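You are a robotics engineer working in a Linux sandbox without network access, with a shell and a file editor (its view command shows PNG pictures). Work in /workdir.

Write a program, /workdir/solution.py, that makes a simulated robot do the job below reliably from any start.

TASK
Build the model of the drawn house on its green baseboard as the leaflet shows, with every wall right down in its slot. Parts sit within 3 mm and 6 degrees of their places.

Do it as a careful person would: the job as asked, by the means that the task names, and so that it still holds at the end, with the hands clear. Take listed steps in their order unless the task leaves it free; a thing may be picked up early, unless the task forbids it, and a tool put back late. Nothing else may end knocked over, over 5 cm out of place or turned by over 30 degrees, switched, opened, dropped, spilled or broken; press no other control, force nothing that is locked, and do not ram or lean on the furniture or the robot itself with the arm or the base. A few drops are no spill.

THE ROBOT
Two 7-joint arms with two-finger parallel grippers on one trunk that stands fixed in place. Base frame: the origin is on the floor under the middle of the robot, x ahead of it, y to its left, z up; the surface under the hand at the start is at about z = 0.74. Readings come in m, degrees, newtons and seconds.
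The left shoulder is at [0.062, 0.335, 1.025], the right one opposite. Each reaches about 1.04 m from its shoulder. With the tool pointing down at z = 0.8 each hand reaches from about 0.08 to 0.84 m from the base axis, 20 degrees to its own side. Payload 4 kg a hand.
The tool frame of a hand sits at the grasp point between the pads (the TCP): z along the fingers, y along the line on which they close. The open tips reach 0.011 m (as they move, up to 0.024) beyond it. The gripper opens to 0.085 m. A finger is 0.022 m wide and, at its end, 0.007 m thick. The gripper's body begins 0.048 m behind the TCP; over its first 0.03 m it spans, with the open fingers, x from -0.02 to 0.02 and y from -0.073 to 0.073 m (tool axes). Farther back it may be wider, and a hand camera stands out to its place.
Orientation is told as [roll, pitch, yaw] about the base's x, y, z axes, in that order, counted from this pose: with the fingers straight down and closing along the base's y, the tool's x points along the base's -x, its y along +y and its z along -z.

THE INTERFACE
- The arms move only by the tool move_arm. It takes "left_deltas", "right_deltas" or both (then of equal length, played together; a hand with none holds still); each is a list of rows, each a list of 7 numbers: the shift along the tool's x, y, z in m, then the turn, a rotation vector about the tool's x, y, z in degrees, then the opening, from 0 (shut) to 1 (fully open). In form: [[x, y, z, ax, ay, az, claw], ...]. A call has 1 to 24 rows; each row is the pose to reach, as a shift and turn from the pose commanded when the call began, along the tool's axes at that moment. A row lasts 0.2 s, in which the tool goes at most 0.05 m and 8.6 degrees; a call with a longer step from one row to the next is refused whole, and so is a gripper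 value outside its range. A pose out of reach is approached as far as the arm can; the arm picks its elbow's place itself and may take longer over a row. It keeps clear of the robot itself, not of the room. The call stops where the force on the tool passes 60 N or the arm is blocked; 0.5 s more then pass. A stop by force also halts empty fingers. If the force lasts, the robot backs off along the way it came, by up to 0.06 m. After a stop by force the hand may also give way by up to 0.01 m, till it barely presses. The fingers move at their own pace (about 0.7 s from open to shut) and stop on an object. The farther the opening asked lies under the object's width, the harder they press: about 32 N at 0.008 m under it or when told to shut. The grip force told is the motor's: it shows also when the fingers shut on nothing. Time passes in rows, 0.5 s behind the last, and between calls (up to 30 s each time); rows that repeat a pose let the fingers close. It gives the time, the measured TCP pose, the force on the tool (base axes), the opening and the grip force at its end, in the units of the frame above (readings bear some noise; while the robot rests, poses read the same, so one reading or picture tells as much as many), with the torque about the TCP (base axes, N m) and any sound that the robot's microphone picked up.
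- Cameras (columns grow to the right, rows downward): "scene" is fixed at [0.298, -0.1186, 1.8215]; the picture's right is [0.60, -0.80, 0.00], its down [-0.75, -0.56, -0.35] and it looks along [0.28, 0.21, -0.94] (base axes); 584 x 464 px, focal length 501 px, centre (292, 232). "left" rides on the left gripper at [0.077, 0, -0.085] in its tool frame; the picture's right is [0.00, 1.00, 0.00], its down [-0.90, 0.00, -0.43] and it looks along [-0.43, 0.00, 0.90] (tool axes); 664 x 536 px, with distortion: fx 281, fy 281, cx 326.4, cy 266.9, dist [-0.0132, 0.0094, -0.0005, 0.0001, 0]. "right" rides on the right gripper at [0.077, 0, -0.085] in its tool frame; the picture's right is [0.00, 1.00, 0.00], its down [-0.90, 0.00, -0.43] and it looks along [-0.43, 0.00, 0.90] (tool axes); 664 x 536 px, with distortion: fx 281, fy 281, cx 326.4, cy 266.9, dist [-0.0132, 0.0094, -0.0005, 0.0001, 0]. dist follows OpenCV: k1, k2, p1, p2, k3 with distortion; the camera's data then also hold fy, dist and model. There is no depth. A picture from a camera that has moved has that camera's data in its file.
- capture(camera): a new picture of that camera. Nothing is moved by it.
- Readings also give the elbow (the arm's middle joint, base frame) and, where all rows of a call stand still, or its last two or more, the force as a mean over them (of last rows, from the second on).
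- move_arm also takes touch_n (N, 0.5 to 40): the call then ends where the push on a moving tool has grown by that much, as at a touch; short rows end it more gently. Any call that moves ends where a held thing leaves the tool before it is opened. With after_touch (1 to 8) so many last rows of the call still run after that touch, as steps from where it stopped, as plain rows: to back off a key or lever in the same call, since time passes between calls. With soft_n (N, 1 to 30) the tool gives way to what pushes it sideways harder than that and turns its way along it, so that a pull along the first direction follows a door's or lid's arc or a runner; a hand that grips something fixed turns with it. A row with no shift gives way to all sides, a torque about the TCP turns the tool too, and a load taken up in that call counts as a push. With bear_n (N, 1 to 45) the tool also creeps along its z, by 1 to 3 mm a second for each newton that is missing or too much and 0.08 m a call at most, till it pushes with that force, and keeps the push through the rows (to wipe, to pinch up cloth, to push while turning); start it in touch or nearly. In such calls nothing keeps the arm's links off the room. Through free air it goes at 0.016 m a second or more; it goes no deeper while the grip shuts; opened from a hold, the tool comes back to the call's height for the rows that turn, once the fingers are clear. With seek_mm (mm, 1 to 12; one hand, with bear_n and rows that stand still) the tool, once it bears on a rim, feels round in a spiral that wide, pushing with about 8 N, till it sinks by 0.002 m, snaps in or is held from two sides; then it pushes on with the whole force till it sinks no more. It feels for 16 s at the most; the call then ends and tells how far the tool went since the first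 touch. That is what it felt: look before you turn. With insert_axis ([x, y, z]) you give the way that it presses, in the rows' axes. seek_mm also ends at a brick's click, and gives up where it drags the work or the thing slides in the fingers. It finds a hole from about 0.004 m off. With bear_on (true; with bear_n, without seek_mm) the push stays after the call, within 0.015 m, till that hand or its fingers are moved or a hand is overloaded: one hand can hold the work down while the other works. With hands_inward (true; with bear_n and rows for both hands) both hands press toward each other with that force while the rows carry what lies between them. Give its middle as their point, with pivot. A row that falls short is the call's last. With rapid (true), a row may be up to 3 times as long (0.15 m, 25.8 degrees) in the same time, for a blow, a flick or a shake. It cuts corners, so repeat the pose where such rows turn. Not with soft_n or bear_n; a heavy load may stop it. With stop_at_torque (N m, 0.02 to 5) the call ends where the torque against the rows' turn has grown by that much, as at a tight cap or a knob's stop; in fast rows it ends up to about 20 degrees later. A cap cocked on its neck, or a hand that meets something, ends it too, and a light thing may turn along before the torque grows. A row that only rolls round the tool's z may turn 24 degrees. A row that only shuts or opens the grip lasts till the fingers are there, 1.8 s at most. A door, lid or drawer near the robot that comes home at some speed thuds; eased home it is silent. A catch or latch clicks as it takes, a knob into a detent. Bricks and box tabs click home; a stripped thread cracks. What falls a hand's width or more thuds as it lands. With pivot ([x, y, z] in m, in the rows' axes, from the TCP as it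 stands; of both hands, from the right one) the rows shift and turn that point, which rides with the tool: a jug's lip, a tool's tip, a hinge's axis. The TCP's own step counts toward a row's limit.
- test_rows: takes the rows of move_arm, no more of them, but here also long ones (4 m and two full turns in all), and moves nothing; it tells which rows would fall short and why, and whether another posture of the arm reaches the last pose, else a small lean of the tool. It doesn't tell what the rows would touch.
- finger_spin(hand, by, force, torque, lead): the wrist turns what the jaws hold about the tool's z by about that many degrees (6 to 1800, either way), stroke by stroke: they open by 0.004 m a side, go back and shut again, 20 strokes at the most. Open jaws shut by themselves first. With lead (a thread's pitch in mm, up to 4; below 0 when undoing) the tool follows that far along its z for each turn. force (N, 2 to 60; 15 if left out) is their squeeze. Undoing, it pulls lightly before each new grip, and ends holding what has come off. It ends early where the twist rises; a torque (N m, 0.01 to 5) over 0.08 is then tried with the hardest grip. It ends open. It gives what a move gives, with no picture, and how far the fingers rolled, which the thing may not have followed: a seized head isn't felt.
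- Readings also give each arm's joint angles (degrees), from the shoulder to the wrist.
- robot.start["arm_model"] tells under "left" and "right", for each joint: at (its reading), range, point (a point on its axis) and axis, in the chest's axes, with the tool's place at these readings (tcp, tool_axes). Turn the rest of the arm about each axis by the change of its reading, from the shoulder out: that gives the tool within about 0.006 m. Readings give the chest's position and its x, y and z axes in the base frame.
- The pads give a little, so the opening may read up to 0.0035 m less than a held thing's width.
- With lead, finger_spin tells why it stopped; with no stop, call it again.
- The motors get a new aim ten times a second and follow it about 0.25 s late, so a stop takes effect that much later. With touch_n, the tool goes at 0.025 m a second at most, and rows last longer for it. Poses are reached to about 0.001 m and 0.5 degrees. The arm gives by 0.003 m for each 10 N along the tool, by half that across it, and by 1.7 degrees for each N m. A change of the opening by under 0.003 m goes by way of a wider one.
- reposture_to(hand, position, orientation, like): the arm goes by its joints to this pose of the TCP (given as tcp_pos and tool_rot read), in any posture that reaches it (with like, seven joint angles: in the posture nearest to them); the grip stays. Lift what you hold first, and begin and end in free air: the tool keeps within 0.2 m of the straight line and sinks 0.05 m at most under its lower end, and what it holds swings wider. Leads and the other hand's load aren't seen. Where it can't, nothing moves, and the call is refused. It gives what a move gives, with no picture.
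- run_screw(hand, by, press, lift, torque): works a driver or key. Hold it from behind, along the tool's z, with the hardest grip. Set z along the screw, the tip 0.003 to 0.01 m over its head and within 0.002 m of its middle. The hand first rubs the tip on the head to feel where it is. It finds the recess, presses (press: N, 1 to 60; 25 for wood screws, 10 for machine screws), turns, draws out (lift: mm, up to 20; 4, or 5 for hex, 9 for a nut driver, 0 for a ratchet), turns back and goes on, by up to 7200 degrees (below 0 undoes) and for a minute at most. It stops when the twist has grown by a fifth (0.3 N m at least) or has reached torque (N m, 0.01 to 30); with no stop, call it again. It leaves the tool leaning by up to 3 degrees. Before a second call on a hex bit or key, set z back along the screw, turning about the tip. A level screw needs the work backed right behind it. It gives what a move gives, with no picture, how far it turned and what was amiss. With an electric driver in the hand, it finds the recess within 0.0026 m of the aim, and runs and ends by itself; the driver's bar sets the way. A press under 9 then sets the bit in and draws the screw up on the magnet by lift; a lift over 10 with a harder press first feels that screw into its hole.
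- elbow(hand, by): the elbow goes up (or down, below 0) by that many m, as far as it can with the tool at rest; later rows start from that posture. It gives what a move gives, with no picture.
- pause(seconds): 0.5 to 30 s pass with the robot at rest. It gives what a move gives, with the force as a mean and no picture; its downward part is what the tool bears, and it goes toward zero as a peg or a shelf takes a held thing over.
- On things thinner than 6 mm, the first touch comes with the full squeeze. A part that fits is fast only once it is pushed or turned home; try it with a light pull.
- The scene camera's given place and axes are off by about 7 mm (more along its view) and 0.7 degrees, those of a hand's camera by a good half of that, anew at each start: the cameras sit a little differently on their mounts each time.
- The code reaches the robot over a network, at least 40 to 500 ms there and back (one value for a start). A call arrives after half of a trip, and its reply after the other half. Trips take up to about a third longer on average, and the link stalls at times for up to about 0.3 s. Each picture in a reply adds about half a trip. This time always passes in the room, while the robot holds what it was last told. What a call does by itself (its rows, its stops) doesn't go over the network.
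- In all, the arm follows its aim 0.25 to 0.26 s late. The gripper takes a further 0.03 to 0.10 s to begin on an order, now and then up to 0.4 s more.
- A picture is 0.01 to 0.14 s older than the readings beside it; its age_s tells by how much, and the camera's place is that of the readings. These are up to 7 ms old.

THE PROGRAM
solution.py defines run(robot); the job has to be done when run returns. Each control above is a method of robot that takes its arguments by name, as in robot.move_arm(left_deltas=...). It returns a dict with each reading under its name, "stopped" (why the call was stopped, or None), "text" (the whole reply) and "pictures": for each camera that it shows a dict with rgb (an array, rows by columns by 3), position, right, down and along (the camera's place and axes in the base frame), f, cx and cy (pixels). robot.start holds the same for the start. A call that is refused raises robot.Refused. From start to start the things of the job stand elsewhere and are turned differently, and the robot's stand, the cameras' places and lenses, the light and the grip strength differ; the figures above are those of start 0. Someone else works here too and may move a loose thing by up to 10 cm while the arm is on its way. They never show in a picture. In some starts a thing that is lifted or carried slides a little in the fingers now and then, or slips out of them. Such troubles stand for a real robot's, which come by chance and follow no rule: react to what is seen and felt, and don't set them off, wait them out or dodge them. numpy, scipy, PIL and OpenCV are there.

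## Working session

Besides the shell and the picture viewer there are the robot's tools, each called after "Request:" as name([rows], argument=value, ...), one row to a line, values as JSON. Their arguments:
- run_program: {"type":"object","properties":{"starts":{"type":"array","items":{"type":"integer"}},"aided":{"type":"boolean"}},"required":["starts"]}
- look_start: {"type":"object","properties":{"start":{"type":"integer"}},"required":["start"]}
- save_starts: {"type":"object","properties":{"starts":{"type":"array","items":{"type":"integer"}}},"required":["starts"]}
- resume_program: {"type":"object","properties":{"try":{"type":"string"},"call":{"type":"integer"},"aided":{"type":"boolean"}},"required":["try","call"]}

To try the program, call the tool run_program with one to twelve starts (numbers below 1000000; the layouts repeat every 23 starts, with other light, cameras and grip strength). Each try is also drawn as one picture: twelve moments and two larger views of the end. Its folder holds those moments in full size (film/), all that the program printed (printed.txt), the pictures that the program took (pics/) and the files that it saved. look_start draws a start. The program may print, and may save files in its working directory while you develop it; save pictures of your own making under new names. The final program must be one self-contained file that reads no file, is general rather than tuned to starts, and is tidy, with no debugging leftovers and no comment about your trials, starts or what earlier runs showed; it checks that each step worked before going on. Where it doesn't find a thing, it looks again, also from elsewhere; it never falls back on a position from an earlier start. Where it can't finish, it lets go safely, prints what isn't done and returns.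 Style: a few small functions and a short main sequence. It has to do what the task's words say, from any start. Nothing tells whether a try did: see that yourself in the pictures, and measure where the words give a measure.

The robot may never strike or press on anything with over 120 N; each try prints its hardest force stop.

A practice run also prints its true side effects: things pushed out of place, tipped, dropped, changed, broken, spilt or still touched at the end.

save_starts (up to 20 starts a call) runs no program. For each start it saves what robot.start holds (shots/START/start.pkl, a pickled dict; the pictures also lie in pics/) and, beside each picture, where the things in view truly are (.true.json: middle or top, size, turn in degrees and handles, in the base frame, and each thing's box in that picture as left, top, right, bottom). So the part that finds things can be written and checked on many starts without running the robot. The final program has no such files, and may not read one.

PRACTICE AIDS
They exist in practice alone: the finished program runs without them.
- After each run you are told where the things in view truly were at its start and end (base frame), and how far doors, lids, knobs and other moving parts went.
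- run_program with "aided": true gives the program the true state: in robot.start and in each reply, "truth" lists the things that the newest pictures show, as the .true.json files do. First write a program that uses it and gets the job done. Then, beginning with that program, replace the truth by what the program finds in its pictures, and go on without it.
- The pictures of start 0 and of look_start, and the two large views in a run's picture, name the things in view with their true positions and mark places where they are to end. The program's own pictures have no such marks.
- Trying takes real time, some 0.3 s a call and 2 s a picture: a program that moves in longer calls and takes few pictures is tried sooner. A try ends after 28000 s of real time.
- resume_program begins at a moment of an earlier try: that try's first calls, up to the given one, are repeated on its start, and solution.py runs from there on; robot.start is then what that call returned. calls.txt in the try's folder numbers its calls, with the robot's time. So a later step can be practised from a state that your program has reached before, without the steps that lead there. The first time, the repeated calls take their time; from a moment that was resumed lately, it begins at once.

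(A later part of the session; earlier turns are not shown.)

```bash
cd /workdir && cat src/30_*
```

```text
# ---------------------------------------------------------------- seeing

CELL = 3.0
PLAN_ORIGIN = np.array([0.0, -1100.0])
PLAN = np.dstack([*np.mgrid[0:420, 0:734] * CELL, np.full((420, 734), TABLE_Z)]) + [*PLAN_ORIGIN, 0]
COARSE, FINE, LOCAL = (10, 10, 7, 7, 5, 3, 2, 2), (5, 4, 3, 2, 2), (3, 2, 2)

# How far a pose may be off: along x, y, z and about x, y, z.
SLIDING = (4, 4, 0, 0, 0, 3)
TUMBLED = (5, 5, 5, 8, 8, 8)
SEATED = (1, 1, 1, 1, 1, 1)
LEANING = (0.5, 0.5, 0.5, 4, 3, 1)
GRIPPED = (3, 0.4, 3, 0.5, 4, 0.7)
CAMERA_JITTER = (0.3, 0.3, 0.3, 0.08, 0.08, 0.08)
CAMERA_MOUNT = (8, 8, 8, 1, 1, 1)
FIRM = (0, 0, 0, 0, 0, 0)
NUDGES = [*CHANCE.normal(size=(24, 6)), *((0, 0, sag, 0, 0, 0) for sag in range(1, 7))]
ATTEMPTS = [(LOCAL, FIRM), (COARSE, FIRM), *((FINE, nudge) for nudge in NUDGES)]
Edges = namedtuple("Edges", "points along pixels normals bright")


def plan_cells(points):
    """The rows and the columns of the plan of the table that lie under the points."""
    cells = np.clip((points[..., :2] - PLAN_ORIGIN) / CELL, 0, np.array(PLAN.shape[:2]) - 1)
    return tuple(np.moveaxis(np.int32(cells), -1, 0))


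class View:
    """A picture with its camera's pose, and the hands that hide things in it."""

    def __init__(self, picture, camera, hands):
        self.picture, self.pose, self.hands = picture, camera, hands
        self.rgb = cv2.GaussianBlur(picture["rgb"].astype("f4"), (0, 0), 0.7)

    @property
    def eye(self):
        return self.pose[:3, 3]

    def pixels(self, points):
        lens, local = self.picture, (points - self.eye) @ self.pose[:3, :3]
        a, b = (np.clip(local[..., i] / np.maximum(local[..., 2], 1), -3, 3) for i in (0, 1))
        k1, k2, p1, p2, k3 = lens["dist"]
        r = a * a + b * b
        radial = 1 + r * (k1 + r * (k2 + r * k3))
        return np.stack([lens["f"] * (a * radial + 2 * p1 * a * b + p2 * (r + 2 * a * a)) + lens["cx"],
                         lens["fy"] * (b * radial + 2 * p2 * a * b + p1 * (r + 2 * b * b)) + lens["cy"]], -1)

    def onto_table(self, points):
        """Where the lines of sight through the points meet the table."""
        rays = points - self.eye
        return self.eye + rays * (TABLE_Z - self.eye[2]) / np.minimum(rays[..., 2:], -1)

    def cells(self, points):
        """Where points appear on the plan of the table, as row and column."""
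        return (self.onto_table(points)[:, :2] - PLAN_ORIGIN) / CELL

    @cached_property
    def colours(self):
        """How well each pixel fits each colour (0 to 1), judged against the blue of the table."""
        logs = np.log(self.rgb + 8)
        blueness = logs[..., 2] - logs[..., 0]
        table = np.median(logs[blueness > np.percentile(blueness, 95) - 0.12], 0)
        red, green, blue = (logs - table).transpose(2, 0, 1)
        warmth, tint, light = red - blue, green - (red + blue) / 2, (red + green + blue) / 3
        is_blue, is_green = ramp(warmth, 0.18, 0.1), ramp(tint, 0.14, 0.2) * ramp(warmth, 0.85, 0.7)
        other = (1 - is_blue) * (1 - is_green)
        return np.float32([is_blue, is_green, other * ramp(warmth, 0.52, 0.66) * ramp(tint, -0.02, 0.03),
                           other * ramp(warmth, 0.6, 0.5) * ramp(light, -0.5, -0.25),
                           other * ramp(warmth, 0.85, 0.7) * ramp(light, -0.25, -0.5)])

    @cached_property
    def plan(self):
        """The colours as seen on the plane of the table: 1 fits, -1 does not, 0 is out of sight."""
        open_sight = np.ones(self.rgb.shape[:2], "f4")
        for piece in self.hands[0].shape.pieces:
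            points = apply(self.hands[0].pose, piece.hull)
            if ((points - self.eye) @ self.pose[:3, 2]).min() > 5:
                fill(open_sight, self.pixels(points), 0)
        lookup = self.pixels(PLAN).astype("f4")
        return np.array([cv2.remap((2 * fits - 1) * open_sight, lookup, None, cv2.INTER_LINEAR)
                         for fits in self.colours])


def fill(canvas, pixels, value):
    cv2.fillConvexPoly(canvas, cv2.convexHull(np.int32(pixels * 16)), value, shift=4)


def visible_edges(view, thing, solids):
    """The thing's edge points that are in sight."""
    place, edges = thing.pose, thing.shape.edges
    along, first, second = (edges[:, i:i + 3] @ place[:3, :3].T for i in (3, 6, 9))
    points = apply(place, edges[:, :3])
    points += edges[:, 12:13] * unit(np.cross(along, view.eye - points))
    pixels = view.pixels(points)
    tangents = view.pixels(points + along) - pixels
    faced = np.maximum(*(((view.eye - points) * face).sum(1) for face in (first, second))) > 0
    framed = ((pixels > 6) & (pixels < np.array(view.rgb.shape[1::-1]) - 7)).all(1)
    shown = np.flatnonzero(faced & framed & (norm(tangents, axis=1) > 0.25))
    shown = shown[~solids.hide(points[shown], view.eye, thing)]
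    return [column[shown] for column in (points, along, pixels, unit(tangents)[:, ::-1] * [1, -1], edges[:, 13] > 0)]


def clear_edges(view, things, group):
    """The group's visible edge points that no other edge runs close to in the picture."""
    solids = Solids(things + view.hands)
    edges = [np.concatenate(column) for column in zip(*(visible_edges(view, thing, solids) for thing in group))]
    points, along, pixels, normals, bright = edges
    i, j = cKDTree(pixels).query_pairs(6, output_type="ndarray").T
    close = ((abs((normals[i] * normals[j]).sum(1)) > 0.9) & (abs(((pixels[i] - pixels[j]) * normals[i]).sum(1)) < 3.2)
             & (norm(np.cross(points[i] - points[j], along[i]), axis=1) > 1.3))
    clear = bright | ~np.isin(range(len(points)), [i[close], j[close]])
    return Edges(*(column[clear] for column in edges))


def nearest_edges(view, edges, reach):
    """How far along each edge point's normal the picture has an edge, and how distinct it is (0 to 1)."""
    if not len(edges.points):
        return np.zeros(0), np.zeros(0)
    steps = np.arange(-reach - 2, reach + 2.1, 0.5)
    lines = edges.pixels[:, None] + edges.normals[:, None] * steps[:, None]
    sideways = edges.normals[:, None, ::-1] * [1, -1]
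    profile = np.mean([cv2.remap(view.rgb, np.float32(lines + i * sideways), None, cv2.INTER_CUBIC,
                                 borderMode=cv2.BORDER_REPLICATE) for i in (-1, 0, 1)], 0)
    ridge = (2 * profile[:, 3:-3] - profile[:, 6:] - profile[:, :-6]).mean(2)
    contrast = np.where(edges.bright[:, None], ridge, norm(profile[:, 4:-2] - profile[:, 2:-4], axis=2))
    before, peak, after, steps = contrast[:, :-2], contrast[:, 1:-1], contrast[:, 2:], steps[4:-4]
    merit = np.sqrt(abs(peak)) * np.exp(-(steps / reach) ** 2) * ((peak > before) & (peak >= after) & (peak > 4))
    best = np.arange(len(merit)), merit.argmax(1)
    between = 0.25 * (before - after)[best] / np.minimum((before - 2 * peak + after)[best], -1e-6)
    found = merit[best] > 0
    return found * (steps[best[1]] + between), found * np.minimum(peak[best] / 25, 1)


def sensitivity(points, gradients, centre):
    """How edge offsets change as the points make a small step in the given frame."""
    local = gradients @ centre[:3, :3]
    return np.hstack([local, np.radians(np.cross(apply(inv(centre), points), local))])


def riders(thing, things):
    return [other for other in things if thing in other.chain]


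def edge_equations(views, things, thing, centre, reach):
    """For each edge point: its sensitivity to the thing, each camera and the mount; its offset and its weight."""
    equations = []
    for number, view in enumerate(views):
        edges = clear_edges(view, things, riders(thing, things))
        gradients = ((view.pixels(edges.points + AXES[:, None]) - edges.pixels) * edges.normals).sum(2).T
        rows = np.zeros((len(gradients), len(views) + 2, 6))
        rows[:, 0] = sensitivity(edges.points, gradients, centre)
        rows[:, number + 1] = rows[:, -1] = -sensitivity(edges.points, gradients, view.pose)
        equations.append((rows, *nearest_edges(view, edges, reach)))
    return [np.concatenate(column) for column in zip(*equations)]


def fit(views, things, thing, doubt, reaches=FINE, centre=None, nudge=FIRM, jitter=FIRM, mount=FIRM):
    """Moves a thing, and the cameras if they are in doubt too, till its edges meet the pictures'.

    Returns how far the thing went, in units of its doubt, and the correction of the cameras' mount.
    """
    centre = frame(position=thing.middle) if centre is None else centre
    doubts, place, cameras = np.array([doubt, *[jitter] * len(views), mount]), thing.pose, [v.pose for v in views]
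    steps = np.r_[nudge, np.zeros(doubts.size - 6)]
    for reach in (*reaches, None):
        motions = [from_step(step) for step in steps.reshape(-1, 6) * doubts]
        thing.put(centre @ motions[0] @ inv(centre) @ place, thing.base)
        for view, camera, motion in zip(views, cameras, motions[1:]):
            view.pose = camera @ motions[-1] @ motion
        if not reach:
            return norm(steps[:6]), motions[-1]
        rows, offsets, weights = edge_equations(views, things, thing, centre, reach)
        rows = (rows * doubts).reshape(-1, doubts.size)
        offsets = offsets + rows @ steps
        for scale in (0.6, 0.4, 0.3, 0.2, 0.2, 0.2):
            weighted = rows.T * weights / (1 + ((offsets - rows @ steps) / (scale * reach)) ** 2)
            steps = np.linalg.solve(weighted @ rows + np.eye(doubts.size), weighted @ offsets)


def support(views, things, thing, trust=0):
    """The share of the edges of a thing and its riders that the pictures bear out, with so many points on trust."""
    group = riders(thing, things)
    offsets, weights = np.hstack([nearest_edges(view, clear_edges(view, things, group), 2) for view in views])
    return (ramp(abs(offsets), 1.2, 0.5) @ ramp(weights, 0.12, 0.3) + trust) / (len(offsets) + 5 + trust)


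def settle(views, things, thing, doubt, centre=None, enough=1):
    """Fits a thing from several starting poses, keeps the fit that is best borne out, and gives its support."""
    start, fits = thing.local, []
    for reaches, nudge in ATTEMPTS:
        thing.local = start
        distance, _ = fit(views, things, thing, doubt, reaches, centre, nudge)
        share = support(views, things, thing)
        fits.append((share - 0.03 * min(distance, 2), share, thing.local))
        if share > enough:
            break
    _, share, thing.local = max(fits, key=lambda found: found[0])
    return share


def paint(view, bodies, corner, size):
    """The colours that the bodies would give to a part of the view's plan; -1 elsewhere."""
    canvas = np.full(size, -1, "i2")
    hulls = [(apply(body.pose, piece.hull), piece, body.pose) for body in bodies for piece in body.shape.pieces]
    hulls.sort(key=lambda h: (round(h[0][:, 2].min()), -norm(h[0].mean(0)[:2] - view.eye[:2])))
    for hull, piece, place in hulls:
        if piece.colour and (piece.facing is None or (view.eye - hull[0]) @ place[:3, :3] @ piece.facing > 0):
            fill(canvas, (view.cells(hull) - corner)[:, ::-1], piece.colour)
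    return canvas


def slide(view, plan, group, place, reach):
    """Slides the painted group over the plan, up to reach cells from a place; gives the best score and place."""
    bodies = [Body(shape, place @ local) for shape, local in group]
    cells = view.cells(np.vstack([corners(body) for body in bodies]))
    low, high = np.int32(cells.min(0)) - 4, np.int32(cells.max(0)) + 6
    if (low < reach).any() or (high + reach > plan.shape[1:]).any():
        return -1.0, place
    canvas = paint(view, bodies, low, high - low)
    window = plan[:, low[0] - reach:high[0] + reach, low[1] - reach:high[1] + reach]
    halo = cv2.dilate(np.uint8(canvas > 0), np.ones((7, 7))) > (canvas > 0)
    layers = [(window[colour], canvas == colour) for colour in np.unique(canvas)[1:]]
    layers.append(((window[BLUE] - window[group[0].shape.pieces[0].colour]) / 2, halo))
    scores = sum(cv2.matchTemplate(seen, np.float32(mask), cv2.TM_CCORR) / mask.sum() ** 0.5 for seen, mask in layers)
    best = np.array(np.unravel_index(scores.argmax(), scores.shape))
    return scores.max() / sum(mask.sum() ** 0.5 for _, mask in layers), shifted(place, [*(best - reach) * CELL, 0])


def guesses(view, group, rests, others):
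    """The places where the group's colours fit best, apart from what the other things explain."""
    plan = view.plan * (paint(view, others, (0, 0), PLAN.shape[:2]) < 0)
    main = cv2.blur(np.float32(plan[group[0].shape.pieces[0].colour] > 0), (48, 48), borderType=cv2.BORDER_CONSTANT)
    least = 0.3 * np.sort(np.ptp(group[0].shape.hull, axis=0))[:2].prod() / (48 * CELL) ** 2
    tiles = PLAN[::36, ::36][main[::36, ::36] > least]
    tiles = tiles[norm(tiles - view.eye, axis=1) < 1.6 * (view.eye[2] - TABLE_Z)]
    rough = [slide(view, plan, group, pose(*tile, yaw) @ rest, 22)
             for tile in tiles for rest in rests for yaw in range(0, 360, 12)]
    likely = [place for score, place in sorted(rough, key=lambda guess: -guess[0]) if score > 0.2]
    return [max((slide(view, plan, group, frame(turn(Z * yaw) @ place[:3, :3], place[:3, 3]), 5)
                 for yaw in range(-10, 11, 2)), key=lambda guess: guess[0]) for place in distinct(likely, 30, 6)]
```

```bash
cd /workdir && cat src/35_* src/40_*
```

```text
# ---------------------------------------------------------------- finding a part that has fallen

SCOPE, DIRECTIONS, BROOD = 300, 12, 20
PATCH = np.dstack([*np.mgrid[-SCOPE:SCOPE, -SCOPE:SCOPE], np.zeros((2 * SCOPE, 2 * SCOPE))])
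FLIPS = Rotation.create_group("O").as_matrix()


def patch_cells(points, spot):
    """Where points on the table lie on the patch round a spot, as rows and columns."""
    return np.moveaxis(np.int32(np.clip(points[..., :2] - spot[:2] + SCOPE + 0.5, 0, 2 * SCOPE - 1)), -1, 0)


class Clues:
    """What a view shows round a spot on the table, apart from what the known things explain."""

    def __init__(self, view, spot, shape, known):
        self.view, self.spot, self.edges = view, spot, shape.few_edges
        lookup, solids = np.float32(view.pixels(PATCH + spot)), Solids(known + view.hands)
        patch = cv2.remap(view.rgb, lookup, None, cv2.INTER_LINEAR, borderMode=cv2.BORDER_REPLICATE)
        lines = cv2.Canny(np.uint8(patch), 12, 30, L2gradient=True)
        explained = np.vstack([visible_edges(view, thing, solids)[0] for thing in known])
        for cell in patch_cells(view.onto_table(explained), spot).T:
            cv2.circle(lines, cell[::-1], 2, 0, -1)
        slopes = np.angle(((np.gradient(patch, axis=1) - 1j * np.gradient(patch, axis=0)) ** 2).sum(2))
        layers = [lines * (np.cos(slopes - 2 * np.pi * i / DIRECTIONS) > 0.82) for i in range(DIRECTIONS)]
        self.distances = np.array([cv2.distanceTransform(~layer, cv2.DIST_L2, 3) for layer in layers])
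        fits = view.colours[[LIGHT, DARK] + [WOOD] * any(piece.colour != LIGHT for piece in shape.pieces)].sum(0)
        self.foreign = 1 - cv2.dilate(cv2.remap(ramp(fits, 0, 1), lookup, None, cv2.INTER_LINEAR), np.ones((11, 11)))
        self.cover = solids.heights((PATCH + spot)[1::3, 1::3], view.eye)
        self.cover[((lookup < 0) | (lookup > view.rgb.shape[1::-1])).any(2)[1::3, 1::3]] = np.inf

    def evidence(self, places, tolerance):
        """How strongly the view speaks for each of many poses of the shape."""
        points, along, first, second = (self.edges[:, i:i + 3] @ places[:, :3, :3].swapaxes(1, 2) for i in (0, 3, 6, 9))
        points += places[:, None, :3, 3]
        if self.edges[:, 12].any():
            points += self.edges[:, 12:13] * unit(np.cross(along, self.view.eye - points))
        rays, (row, column) = points - self.view.eye, patch_cells(self.view.onto_table(points), self.spot)
        slope = heading((along - rays * along[..., 2:] / rays[..., 2:]).transpose(2, 0, 1))
        layers = np.int32(np.round(np.array([slope, slope + 90]) / 180 * DIRECTIONS)) % DIRECTIONS
        match, clutter = ramp(self.distances[layers, row, column], tolerance, 0)
        faced = np.minimum((rays * first).sum(2), (rays * second).sum(2)) < 0
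        shown = faced & (points[..., 2] + tolerance > self.cover[row // 3, column // 3])
        return (shown * (match - 0.8 * clutter - 0.2 - self.foreign[row, column])).mean(1)


def about_middle(shape, rotations, middles):
    """A stack of poses with these rotations and the shape's middle at these points."""
    places = np.tile(np.eye(4), (len(rotations), 1, 1))
    places[:, :3, :3], places[:, :3, 3] = rotations, middles - rotations @ shape.middle
    return places


def scatter(shape, spot, ground, count=8000):
    """Random poses round the spot, some of them flat on a side, lowered onto the ground."""
    flat = turn(CHANCE.uniform(0, 360, (count, 1)) * Z) @ CHANCE.choice(FLIPS, count)
    rotations = turn(CHANCE.normal(size=(count, 3)) * CHANCE.choice([0, 15, 30], (count, 1))) @ flat
    places = about_middle(shape, rotations, spot + CHANCE.normal(size=(count, 3)) * [55, 55, 0])
    points = shape.few_edges[:, :3] @ rotations.swapaxes(1, 2) + places[:, None, :3, 3]
    places[:, 2, 3] += np.percentile(ground[tuple(patch_cells(points, spot) // 3)] - points[..., 2], 95, axis=1)
    return places


def climb(clues, shape, places, table):
    """Lets poses over the table climb towards the evidence in ever finer steps, and gives the best distinct ones."""
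    broods = places[:, None]
    for kept, tolerance in ((4000, 10), (2000, 8), (800, 6), (300, 5), (200, 4), (100, 3), (100, 3)):
        scores = [sum(clue.evidence(np.vstack(some), tolerance) for clue in clues) for some in np.split(broods, 20)]
        scores = np.reshape(scores, broods.shape[:2]) - (table[plan_cells(apply(broods, shape.middle))] == 0)
        best = broods[np.arange(len(broods)), scores.argmax(1)][np.argsort(-scores.max(1))[:kept]]
        parents, spread = best.repeat(BROOD, 0), np.tile(np.linspace(0, tolerance / 2, BROOD), kept)
        shifts, turns = CHANCE.normal(0, spread[:, None], (2, len(parents), 3))
        broods = about_middle(shape, turn(1.5 * turns) @ parents[:, :3, :3], apply(parents, shape.middle) + shifts)
        broods = broods.reshape(kept, BROOD, 4, 4)
    return distinct(best, 10, 10)


def laid_flat(shape, place, others):
    """The nearest pose in which the shape lies flat on what is under it; None on uneven ground."""
    face = place[:3, np.ptp(shape.hull, axis=0).argmin()]
    rotation = turn(swing(np.copysign(1, face[2]) * face, Z)) @ place[:3, :3]
    flat = about_middle(shape, rotation[None], apply(place, shape.middle))[0]
    points = apply(flat, np.vstack([shape.middle, shape.hull, shape.edges[:, :3]]))
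    ground = Solids(others).heights([points * [1, 1, 0] + TABLE_Z * Z], points[0] + 1e5 * Z)[0]
    return shifted(flat, (ground[0] - points[:, 2].min()) * Z) if ground[0] > ground.max() - 1 else None


def discover(views, known, table, part, near):
    """Puts the part in the pose near a point that the views bear out best; it stays lost if none is convincing."""
    spot = np.array([*near[:2], TABLE_Z])
    clues = [Clues(view, spot, part.shape, known) for view in views]
    ground = Solids(known).heights((PATCH + spot)[1::3, 1::3], spot + 1e5 * Z)

    def judged(place):
        part.put(place)
        fit(views, known + [part], part, TUMBLED)
        evidence = sum(clue.evidence(part.pose[None], 3)[0] for clue in clues)
        return evidence * support(views, known + [part], part), part.pose

    places = climb(clues, part.shape, np.vstack([scatter(part.shape, spot, ground) for _ in range(20)]), table)
    _, best = max(map(judged, [part.last_seen, *places]), key=lambda found: found[0])
    flips = about_middle(part.shape, best[:3, :3] @ FLIPS, apply(best, part.shape.middle))
    merit, best = max(map(judged, flips), key=lambda found: found[0])
    part.merit = merit, best  # DEV
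    flat = laid_flat(part.shape, best, known)
    if flat is not None and norm(apply(flat - best, part.shape.hull), axis=1).max() < 3.5:
        best = flat
    twins = best @ inv(part.places[0]) @ part.places
    part.put(max(twins, key=lambda twin: twin[2, 1]) if merit > 0.35 else None)


# ---------------------------------------------------------------- the arms

UPPER_ARM, FOREARM, WRIST_TO_TCP, FULL_REACH = 420.8, 314.3, 309.5, 730.0
OPEN, PAD = 85, 22
DOWN = pose(pitch=180)
LENS = pose(76.9, 0, -84.3, 90, 0, -25.5)


def fingertip(gap):
    """How far the fingers reach beyond the TCP."""
    return np.sqrt(57.15 ** 2 - (gap / 2 - 6) ** 2) - 33.1


@lru_cache(None)
def gripper(gap):
    inner, tip = gap / 2, fingertip(gap)
    pieces = [box(0, 0, 80, 80, -200, -78), box(0, 0, 60, 84, -78, -52), box(0, 0, 40, 136, -84, -48),
              box(-44, 0, 28, 44, -95, -52), box(82, 0, 46, 44, -165, -75), box(50, 0, 30, 90, -165, -110)]
    for side in (-1, 1):
        pieces += [box(0, side * (inner + 3.5), PAD, 7, tip - 38, tip),
                   box(0, side * (inner + 10), PAD, 6, tip - 40, tip - 5),
                   box(0, side * (inner + 15), 28, 26, tip - 60, tip - 39),
                   box(0, side * (inner + 19) / 2, 39, inner + 7, -50, tip - 41)]
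    return Shape(*pieces)


@lru_cache(None)
def fingers(gap):
    """What a hand's own camera sees of it."""
    return Shape(*(piece for piece in gripper(gap).pieces if piece.centre[2] > LENS[2, 3]))


def between(start, end, stride):
    step = to_step(inv(start) @ end)
    count = int(max(norm(step[:3]) / stride, norm(step[3:]) / 7)) + 1
    return [start @ from_step(step * (i + 1) / count) for i in range(count)]


def heading(vector):
    return np.degrees(np.arctan2(vector[1], vector[0]))


class Arm(Thing):
    """One arm; as a thing it is the gripper, and its pose is the tool's."""

    def __init__(self, robot, side):
        super().__init__(side, None)
        self.robot, self.outward = robot, 1 if side == "left" else -1
        self.shoulder = np.array(robot.start["chest position"]) * 1000 + [60, 330 * self.outward, 0]
        self.rest = pose(350, 530 * self.outward, TABLE_Z + 290, 180) @ DOWN
        self.mount, self.lens_offsets = np.eye(4), []
        self.read(robot.start)
        self.opening = OPEN

    def read(self, reply):
        position, angles = reply[f"{self.name}_tcp_pos"], reply[f"{self.name}_tool_rot"]
        self.local = pose(*np.array(position) * 1000, *angles[::-1]) @ DOWN
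        self.gap, self.elbow = reply[f"{self.name}_finger_gap"] * 1000, np.array(reply[f"{self.name}_elbow"]) * 1000
        self.bend, self.twist = np.multiply(reply[f"{self.name}_joint angles"][5:], [1, self.outward])
        self.shape = gripper(round(self.gap))

    def order(self, control, **details):
        try:
            reply = control(**details)
        except self.robot.Refused as refusal:
            raise Mishap(f"the {self.name} arm refused: {refusal}") from refusal
        self.read(reply)
        return reply

    def play(self, tools, **feel):
        """Plays one row per tool pose; tells whether the hand got there without a stop."""
        steps = [to_step(inv(self.pose) @ tool) for tool in tools]
        rows = [[*map(float, step[:3] / 1000), *map(float, step[3:]), self.opening / OPEN] for step in steps]
        reply = self.order(self.robot.move_arm, **{f"{self.name}_deltas": rows}, **feel)
        return not reply["stopped"] and "out of reach" not in reply["text"]

    def move(self, *targets, stride=42, **feel):
        """Goes through the tool poses, a stride per row; tells whether the hand got there without a stop."""
        path = [self.pose]
        for target in targets:
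            path += between(path[-1], self.within_reach(target), stride)
        return all(self.play(path[first:first + 24], **feel) for first in range(1, len(path), 24))

    def seek(self):
        """Feels round for the hole under what the hand holds."""
        self.play([self.pose] * 2, bear_n=10, seek_mm=3, insert_axis=(-self.pose[2, :3]).tolist())

    def set_fingers(self, opening):
        self.opening = float(min(opening, OPEN))
        self.play([self.pose] * 3)

    def raise_elbow(self):
        """Takes the posture that all later moves assume: elbow up, and the wrist in the middle of its range."""
        self.order(self.robot.reposture_to, hand=self.name, position=[0.46, 0.33 * self.outward, 1.03],
                   orientation=[0, 0, 180], like=[0, 14, 0, 93, 0, 73, 0])

    def look(self, other):
        picture = self.robot.capture(camera=self.name)["pictures"][self.name]
        axes = Rotation.from_matrix(np.c_[picture["right"], picture["down"], picture["along"]]).as_matrix()
        position = np.array(picture["position"]) * 1000
        self.lens_offsets.append(position - (self.pose @ LENS)[:3, 3])
        camera = frame(axes, position - np.median(self.lens_offsets, 0))
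        self.local = camera @ inv(LENS)
        hands = [Body(fingers(round(self.gap)), self.pose), Body(other.shape, other.pose)]
        return View(picture, camera @ self.mount, hands)

    def joints(self, tools):
        """Where the elbow (taken as up) and the wrist are for a stack of tool poses."""
        wrist = tools[..., :3, 3] - WRIST_TO_TCP * tools[..., :3, 2]
        line, span = unit(wrist - self.shoulder), norm(wrist - self.shoulder, axis=-1, keepdims=True)
        along = np.minimum((span ** 2 + UPPER_ARM ** 2 - FOREARM ** 2) / (2 * span), UPPER_ARM)
        rise = unit(Z - line * line[..., 2:]) * np.sqrt(UPPER_ARM ** 2 - along ** 2)
        return self.shoulder + line * along + rise, wrist

    def wrist_angles(self, tools):
        elbow, wrist = self.joints(tools)
        x, y, z = np.einsum("...i,...ij->j...", unit(wrist - elbow), tools[..., :3, :3])
        return angle(z), heading((x, -y))

    def strain(self, tools, headroom=10):
        """How awkward each tool pose is; infinite where the arm cannot take it, or the wrist might turn over."""
        (elbow, wrist), (bend, twist) = self.joints(tools), self.wrist_angles(tools)
        span, lean = norm(wrist + headroom * Z - self.shoulder, axis=-1), angle(-tools[..., 2, 2])
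        underarm = unit(np.cross(np.cross(elbow - self.shoulder, wrist - elbow), wrist - elbow))
        bent_down = (underarm * tools[..., :3, 2]).sum(-1) > 0.2
        possible = (330 < span) & (span < FULL_REACH + 0.1) & bent_down & (bend < 108) & (abs(twist) < 150)
        cost = 4 * ramp(span, FULL_REACH - 30, FULL_REACH) ** 2 + (twist / 140) ** 6 + (lean / 30) ** 2
        across = np.minimum(tools[..., 1, 3] * self.outward, 0)
        return np.where(possible & (bend > 20), cost + (across / 250) ** 2, np.inf)

    def spheres(self, tools):
        """Points along the arm and the hand, to keep the other arm away from."""
        (elbow, wrist), tcp = self.joints(tools), tools[..., :3, 3]
        elbow += self.elbow - self.joints(self.pose)[0]
        return np.vstack([*np.linspace(elbow, wrist, 4), *np.linspace(wrist, tcp, 5), (tools @ LENS)[..., :3, 3]])

    def within_reach(self, tool, pivot=None):
        """The tool pose, leant about the pivot towards the shoulder if the arm is too short for it."""
        pivot = tool[:3, 3] if pivot is None else pivot
        wrist, shoulder = self.joints(tool)[1] - pivot, self.shoulder - pivot
        allowed = angle((wrist @ wrist + shoulder @ shoulder - FULL_REACH ** 2) / (2 * norm(wrist) * norm(shoulder)))
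        towards = swing(wrist, shoulder)
        return frame(turn(unit(towards) * max(0, norm(towards) - allowed)), pivot) @ shifted(tool, -pivot)

    def route(self, target):
        """Tool poses from here to the target, turning the way that the last joint allows."""
        ends = []
        for tool in (self.pose, target):
            lean = swing(-Z, tool[:3, 2])
            ends.append(np.r_[tool[:3, 3], lean, heading(turn(-lean) @ -tool[:3, 0])])
        sweep = heading(target[:3, 3] - self.shoulder) - heading(self.pose[:3, 3] - self.shoulder)
        expected = ends[0][6] + sweep + self.twist - self.wrist_angles(target)[1]
        ends[1][6] += 360 * round((expected - ends[1][6]) / 360)
        change = ends[1] - ends[0]
        count = int(max(norm(change[:3]) / 40, norm(change[3:]) / 6.5)) + 2
        return [frame(turn(p[3:6]) @ turn(Z * p[6]), p[:3]) @ DOWN for p in np.linspace(*ends, count)]

    def viewpoints(self, target, offset, twist=0):
        """Tool poses, the best first, that see the target from about that offset."""
        tools = []
        for yaw, sideways in product(range(0, 360, 20), (-0.5, 0, 0.5)):
            upright = turn(Z * yaw) @ DOWN[:3, :3]
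            rotation = turn(swing(upright @ [-0.15, sideways, 1], -offset)) @ upright
            tools.append(self.within_reach(frame(rotation, target + offset - rotation @ LENS[:3, 3]), target))
        tools = np.array(tools)
        astray = norm((tools @ LENS)[:, :3, 3] - target - offset, axis=1)
        costs = self.strain(tools, 0) + (astray / 40) ** 2 + ((self.wrist_angles(tools)[1] - twist) / 50) ** 2
        return [tools[i] for i in costs.argsort() if np.isfinite(costs[i])]
```

```bash
cd /workdir && cat src/50_*
```

```text
# ---------------------------------------------------------------- choosing grips

FINGER_ROOM, REGRIP_COST = 14, 4.0
Move = namedtuple("Move", "arm grip width place final")


def grips_across(handle, axis):
    """The ways to close the fingers on a handle along one of its axes: tool pose and width."""
    hull = handle.piece.hull
    centre, half = hull.mean(0), np.ptp(hull, axis=0) / 2
    spins = range(0, 90, 18) if len(hull) > len(CORNERS) else [0]
    width, bite = round(2 * half[axis]), np.minimum(2 * half - np.clip(half / 3, 2, 3), PAD)
    for y, lean in product((AXES[axis], -AXES[axis]), np.arange(0, 360, 7.5)):
        z = turn(y * lean) @ AXES[axis - 1]
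        if angle(-z[2]) > handle.most_lean:
            continue
        x = np.cross(y, z)
        at_rim = -np.sign(z) * (half - bite + PAD / 2 * (abs(x) + abs(z)))
        pads = [at_rim * a for a in AXES if abs(z @ a) > 0.6] + [at_rim] * int(abs(z).max() < 0.87)
        for pad, spin in product(pads, spins):
            yield pose(*centre, spin) @ frame(np.c_[x, y, z], pad - z * (fingertip(width) - PAD / 2)), width


@lru_cache(None)
def grips(shape):
    ways = [way for handle in shape.handles for axis in handle.axes for way in grips_across(handle, axis)
            if way[1] + FINGER_ROOM < OPEN]
    return [np.array(column) for column in zip(*ways)]


def rests(part):
    """The ways in which a part can lie on a table, each with the angle by which it may tip without falling."""
    sides = [pose(roll=90) @ pose(yaw=90 * i) for i in range(4)]
    found = []
    for way in [pose(), *sides, pose(roll=180)]:
        points = apply(way, part.shape.hull - part.shape.middle)
        height = -points[:, 2].min()
        foot = points[points[:, 2] < 1 - height, :2]
        tipping = heading((height, min(foot.max(0).min(), -foot.min(0).max())))
        if tipping > 3:
            found.append((pose(z=height) @ way @ pose(*-part.shape.middle), tipping))
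    return found


def grip_costs(arms, shape, places, tools, widths):
    """The cost of each arm and grip (columns) at each place of the part (rows), obstacles aside."""
    costs = np.full((len(places), len(arms), len(tools)), np.inf)
    place, grip = np.nonzero(places[:, 2, :3] @ tools[:, :3, 2].T < -0.55)
    held = places[place] @ tools[grip]
    pads = held[:, :3, 3] + held[:, :3, 2] * (fingertip(widths[grip, None]) - PAD / 2)
    weight = (places[place] @ [*shape.middle, 1])[:, :3] - pads
    twisting = (np.cross(weight, Z) * held[:, :3, 1]).sum(1) * shape.volume / 1.2e6
    for i, arm in enumerate(arms):
        costs[place, i, grip] = arm.strain(held) + twisting ** 2 + (widths[grip] / 70) ** 2
    return costs.reshape(len(places), -1)


def uphill(tool):
    """The steepest direction along the faces of the fingers."""
    return unit(Z - tool[:3, 1] * tool[2, 1])


def withdrawn(tool, by):
    return shifted(tool, by * uphill(tool))


def crowding(part, place, grip, width, others, taken):
    """The cost of how near the gripper comes to other things; infinite where it would touch."""
    shut, ajar = (Body(gripper(min(gap, OPEN)), place @ grip) for gap in (width, width + FINGER_ROOM))
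    itself = [Body(part.shape, place)]
    fits = taken or clearance(ajar, itself) > 0.5 and clearance(shut, itself) > -0.5
    if not fits or corners(shut)[:, 2].min() < TABLE_Z + 1:
        return np.inf
    room = min(clearance(hand, others) for hand in (shut, ajar, Body(ajar.shape, withdrawn(ajar.pose, 25))))
    return np.inf if room < 1 else 3 * ramp(room, 8, 1) ** 2


def way_out(part, others):
    """The direction in which a part can be lifted without catching on anything above it."""
    ways = [Z, *(Z + CIRCLE[::2])]
    return max(ways, key=lambda way: min(0.5, *(clearance(Body(part.shape, shifted(part.pose, far * way + 12 * Z)), others)
                                                for far in range(5, 60, 10))))


def cheapest_chain(costs, stays, check):
    """The cheapest way of (grip, place) moves from place 0 to a place whose stay is free, and its cost.

    check(place, grip) adds to the cost of a grip; it is asked only about grips on a chosen way.
    """
    checked = set()
    while True:
        from_place = np.where(stays == 0, 0, np.inf)
        for _ in range(4):
            from_grip = (costs + from_place[:, None]).min(0)
            from_place = np.where(stays == 0, 0, (costs + from_grip).min(1) + stays)
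        if np.isinf(from_place[0]):
            return [], np.inf
        place, moves, used = 0, [], set()
        while stays[place]:
            grip = (costs[place] + from_grip).argmin()
            moves.append((grip, (costs[:, grip] + from_place).argmin()))
            used |= {(place, grip), (moves[-1][1], grip)}
            place = moves[-1][1]
        if used <= checked:
            return moves, from_place[0] - stays[0]
        for pair in used - checked:
            costs[pair] += check(*pair)
        checked |= used


def resting_places(part, others, spots):
    """The poses in which the part could be set down at the spots, each with its cost."""
    stops = [(pose(*spot, yaw) @ rest, REGRIP_COST + 10 / tipping)
             for rest, tipping in rests(part) for spot in spots for yaw in range(0, 360, 30)]
    return [stop for stop in stops if clearance(Body(part.shape, shifted(stop[0], 8 * Z)), others) > 7]


def plan_move(arms, part, others, goals, stops=()):
    """The first move on the part's way to one of the goals, by way of the stops if need be, and the way's cost."""
    tools, widths = grips(part.shape)
    held = part.base in arms
    if held:
        tools, widths = np.r_[[inv(part.local)], tools], np.r_[round(part.base.gap), widths]
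    places = np.array([part.pose, *goals, *(place for place, _ in stops)])
    stays = np.array([REGRIP_COST] + [0] * len(goals) + [stay for _, stay in stops])

    @lru_cache(None)
    def check(place, grip):
        return crowding(part, places[place], tools[grip], widths[grip], others, taken=held and grip == 0)

    costs = grip_costs(arms, part.shape, places, tools, widths)
    if held:
        costs[0] = np.where(np.arange(costs.shape[1]) == arms.index(part.base) * len(tools), 0, np.inf)
    moves, cost = cheapest_chain(costs, stays, lambda place, column: check(place, column % len(tools)))
    if not moves:
        return None, cost
    (arm, grip), place = divmod(moves[0][0], len(tools)), places[moves[0][1]]
    return Move(arms[arm], tools[grip], widths[grip], place, len(moves) == 1), cost


def push_points(part):
    """The points at which a fallen part can be pushed, level and about square to its side, each with the direction."""
    solid = Solids([part])
    for yaw, aside, rise in product(range(0, 360, 8), (-0.35, 0, 0.35), (0, 6)):
        way, side, _ = turn(yaw * Z).T
        start = part.middle[None] + aside * np.ptp(corners(part) @ side) * side + rise * Z - 100 * way
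        far = 100 * solid.entry(start, start + 100 * way)
        if far < 100 and solid.distance(start + (far - 10) * way) > 8.5:
            yield start[0] + far * way, way


def slides(part, point, way, others, table):
    """How far a point of the part can be pushed, each time with the pose that the part then takes."""
    place, inertia = part.pose, (np.ptp(part.shape.hull, axis=0) ** 2).sum() / 12
    for far in range(10, 170, 10):
        lever = point - apply(place, part.shape.middle)
        spin = np.degrees(np.cross(lever, 10 * way) * Z / (lever @ lever + inertia))
        place, point = frame(turn(spin), point + 10 * way) @ shifted(place, -point), point + 10 * way
        body = Body(part.shape, shifted(place, 4 * Z))
        if clearance(body, others) < -1 or far > 20 and table[plan_cells(corners(body))].min() < 3:
            return
        if far in (30, 50, 80, 120, 160):
            yield far, place


def lying_cost(arms, part, others, place):
    """How hard the part would be to grip once it has settled from that pose; more so if it would not lie flat."""
    flat = laid_flat(part.shape, place, others)
    lying = Thing(part.name, part.shape, None, place if flat is None else flat)
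    return min(plan_move(arms, lying, others, [lying.pose])[1] + 12 * (flat is None), 30)


def stroke(arms, part, others, table, point, way, far):
    """The easiest way to push a point so far with shut fingers: cost, arm, first and last tool pose; None if none."""
    strokes, fist = [], gripper(0)
    for arm, spin, lean, aside in product(arms, range(0, 360, 90), (0, -15, 15), (0, -7, 7)):
        tips = point + np.outer([-17, far - 11], way) + aside * np.cross(Z, way)
        tip = max(tips, key=lambda tip: norm(tip - arm.shoulder))
        tool = pose(*tip, heading(way), 0, lean) @ pose(z=fingertip(0), yaw=spin) @ DOWN
        tool = shifted(arm.within_reach(tool, tip), -tip)
        tool = shifted(tool, -(corners(Body(fist, tool))[:, 2].min() + 2) * Z)
        tools = np.array([shifted(tool, tip) for tip in np.linspace(*tips, far // 15 + 1)])
        if table[plan_cells(tips)].min() > 6 and (spin % 180 or not aside):
            strokes.append((arm.strain(tools, -10).max() + abs(aside) / 7, arm, tools))
    for cost, arm, tools in sorted(strokes, key=lambda found: found[0]):
        if np.isfinite(cost) and clearance(Body(fist, tools[0]), [part]) > 2:
            if all(clearance(Body(fist, tool), others) > 1.2 for tool in tools):
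                return cost, arm, tools[0], tools[-1]


def plan_push(arms, part, others, table):
    """How to push a fallen part to where it can be gripped: the arm, two tool poses and the part's new pose."""
    pushes = []
    for point, way in push_points(part):
        for far, place in slides(part, point, way, others, table):
            if found := stroke(arms, part, others, table, point, way, far):
                effort, arm, first, last = found
                cost = lying_cost(arms, part, others, place) + norm(place[:3, 3] - arm.shoulder) / 40
                pushes.append((cost + effort / 2 + far / 40, arm, first, last, place))
    if not pushes:
        raise Mishap(f"cannot get a grip on the {part.name}")
    note('pushes', len(pushes), sorted(round(float(push[0]), 1) for push in pushes)[:5])  # DEV
    return min(pushes, key=lambda push: push[0])[1:]
```

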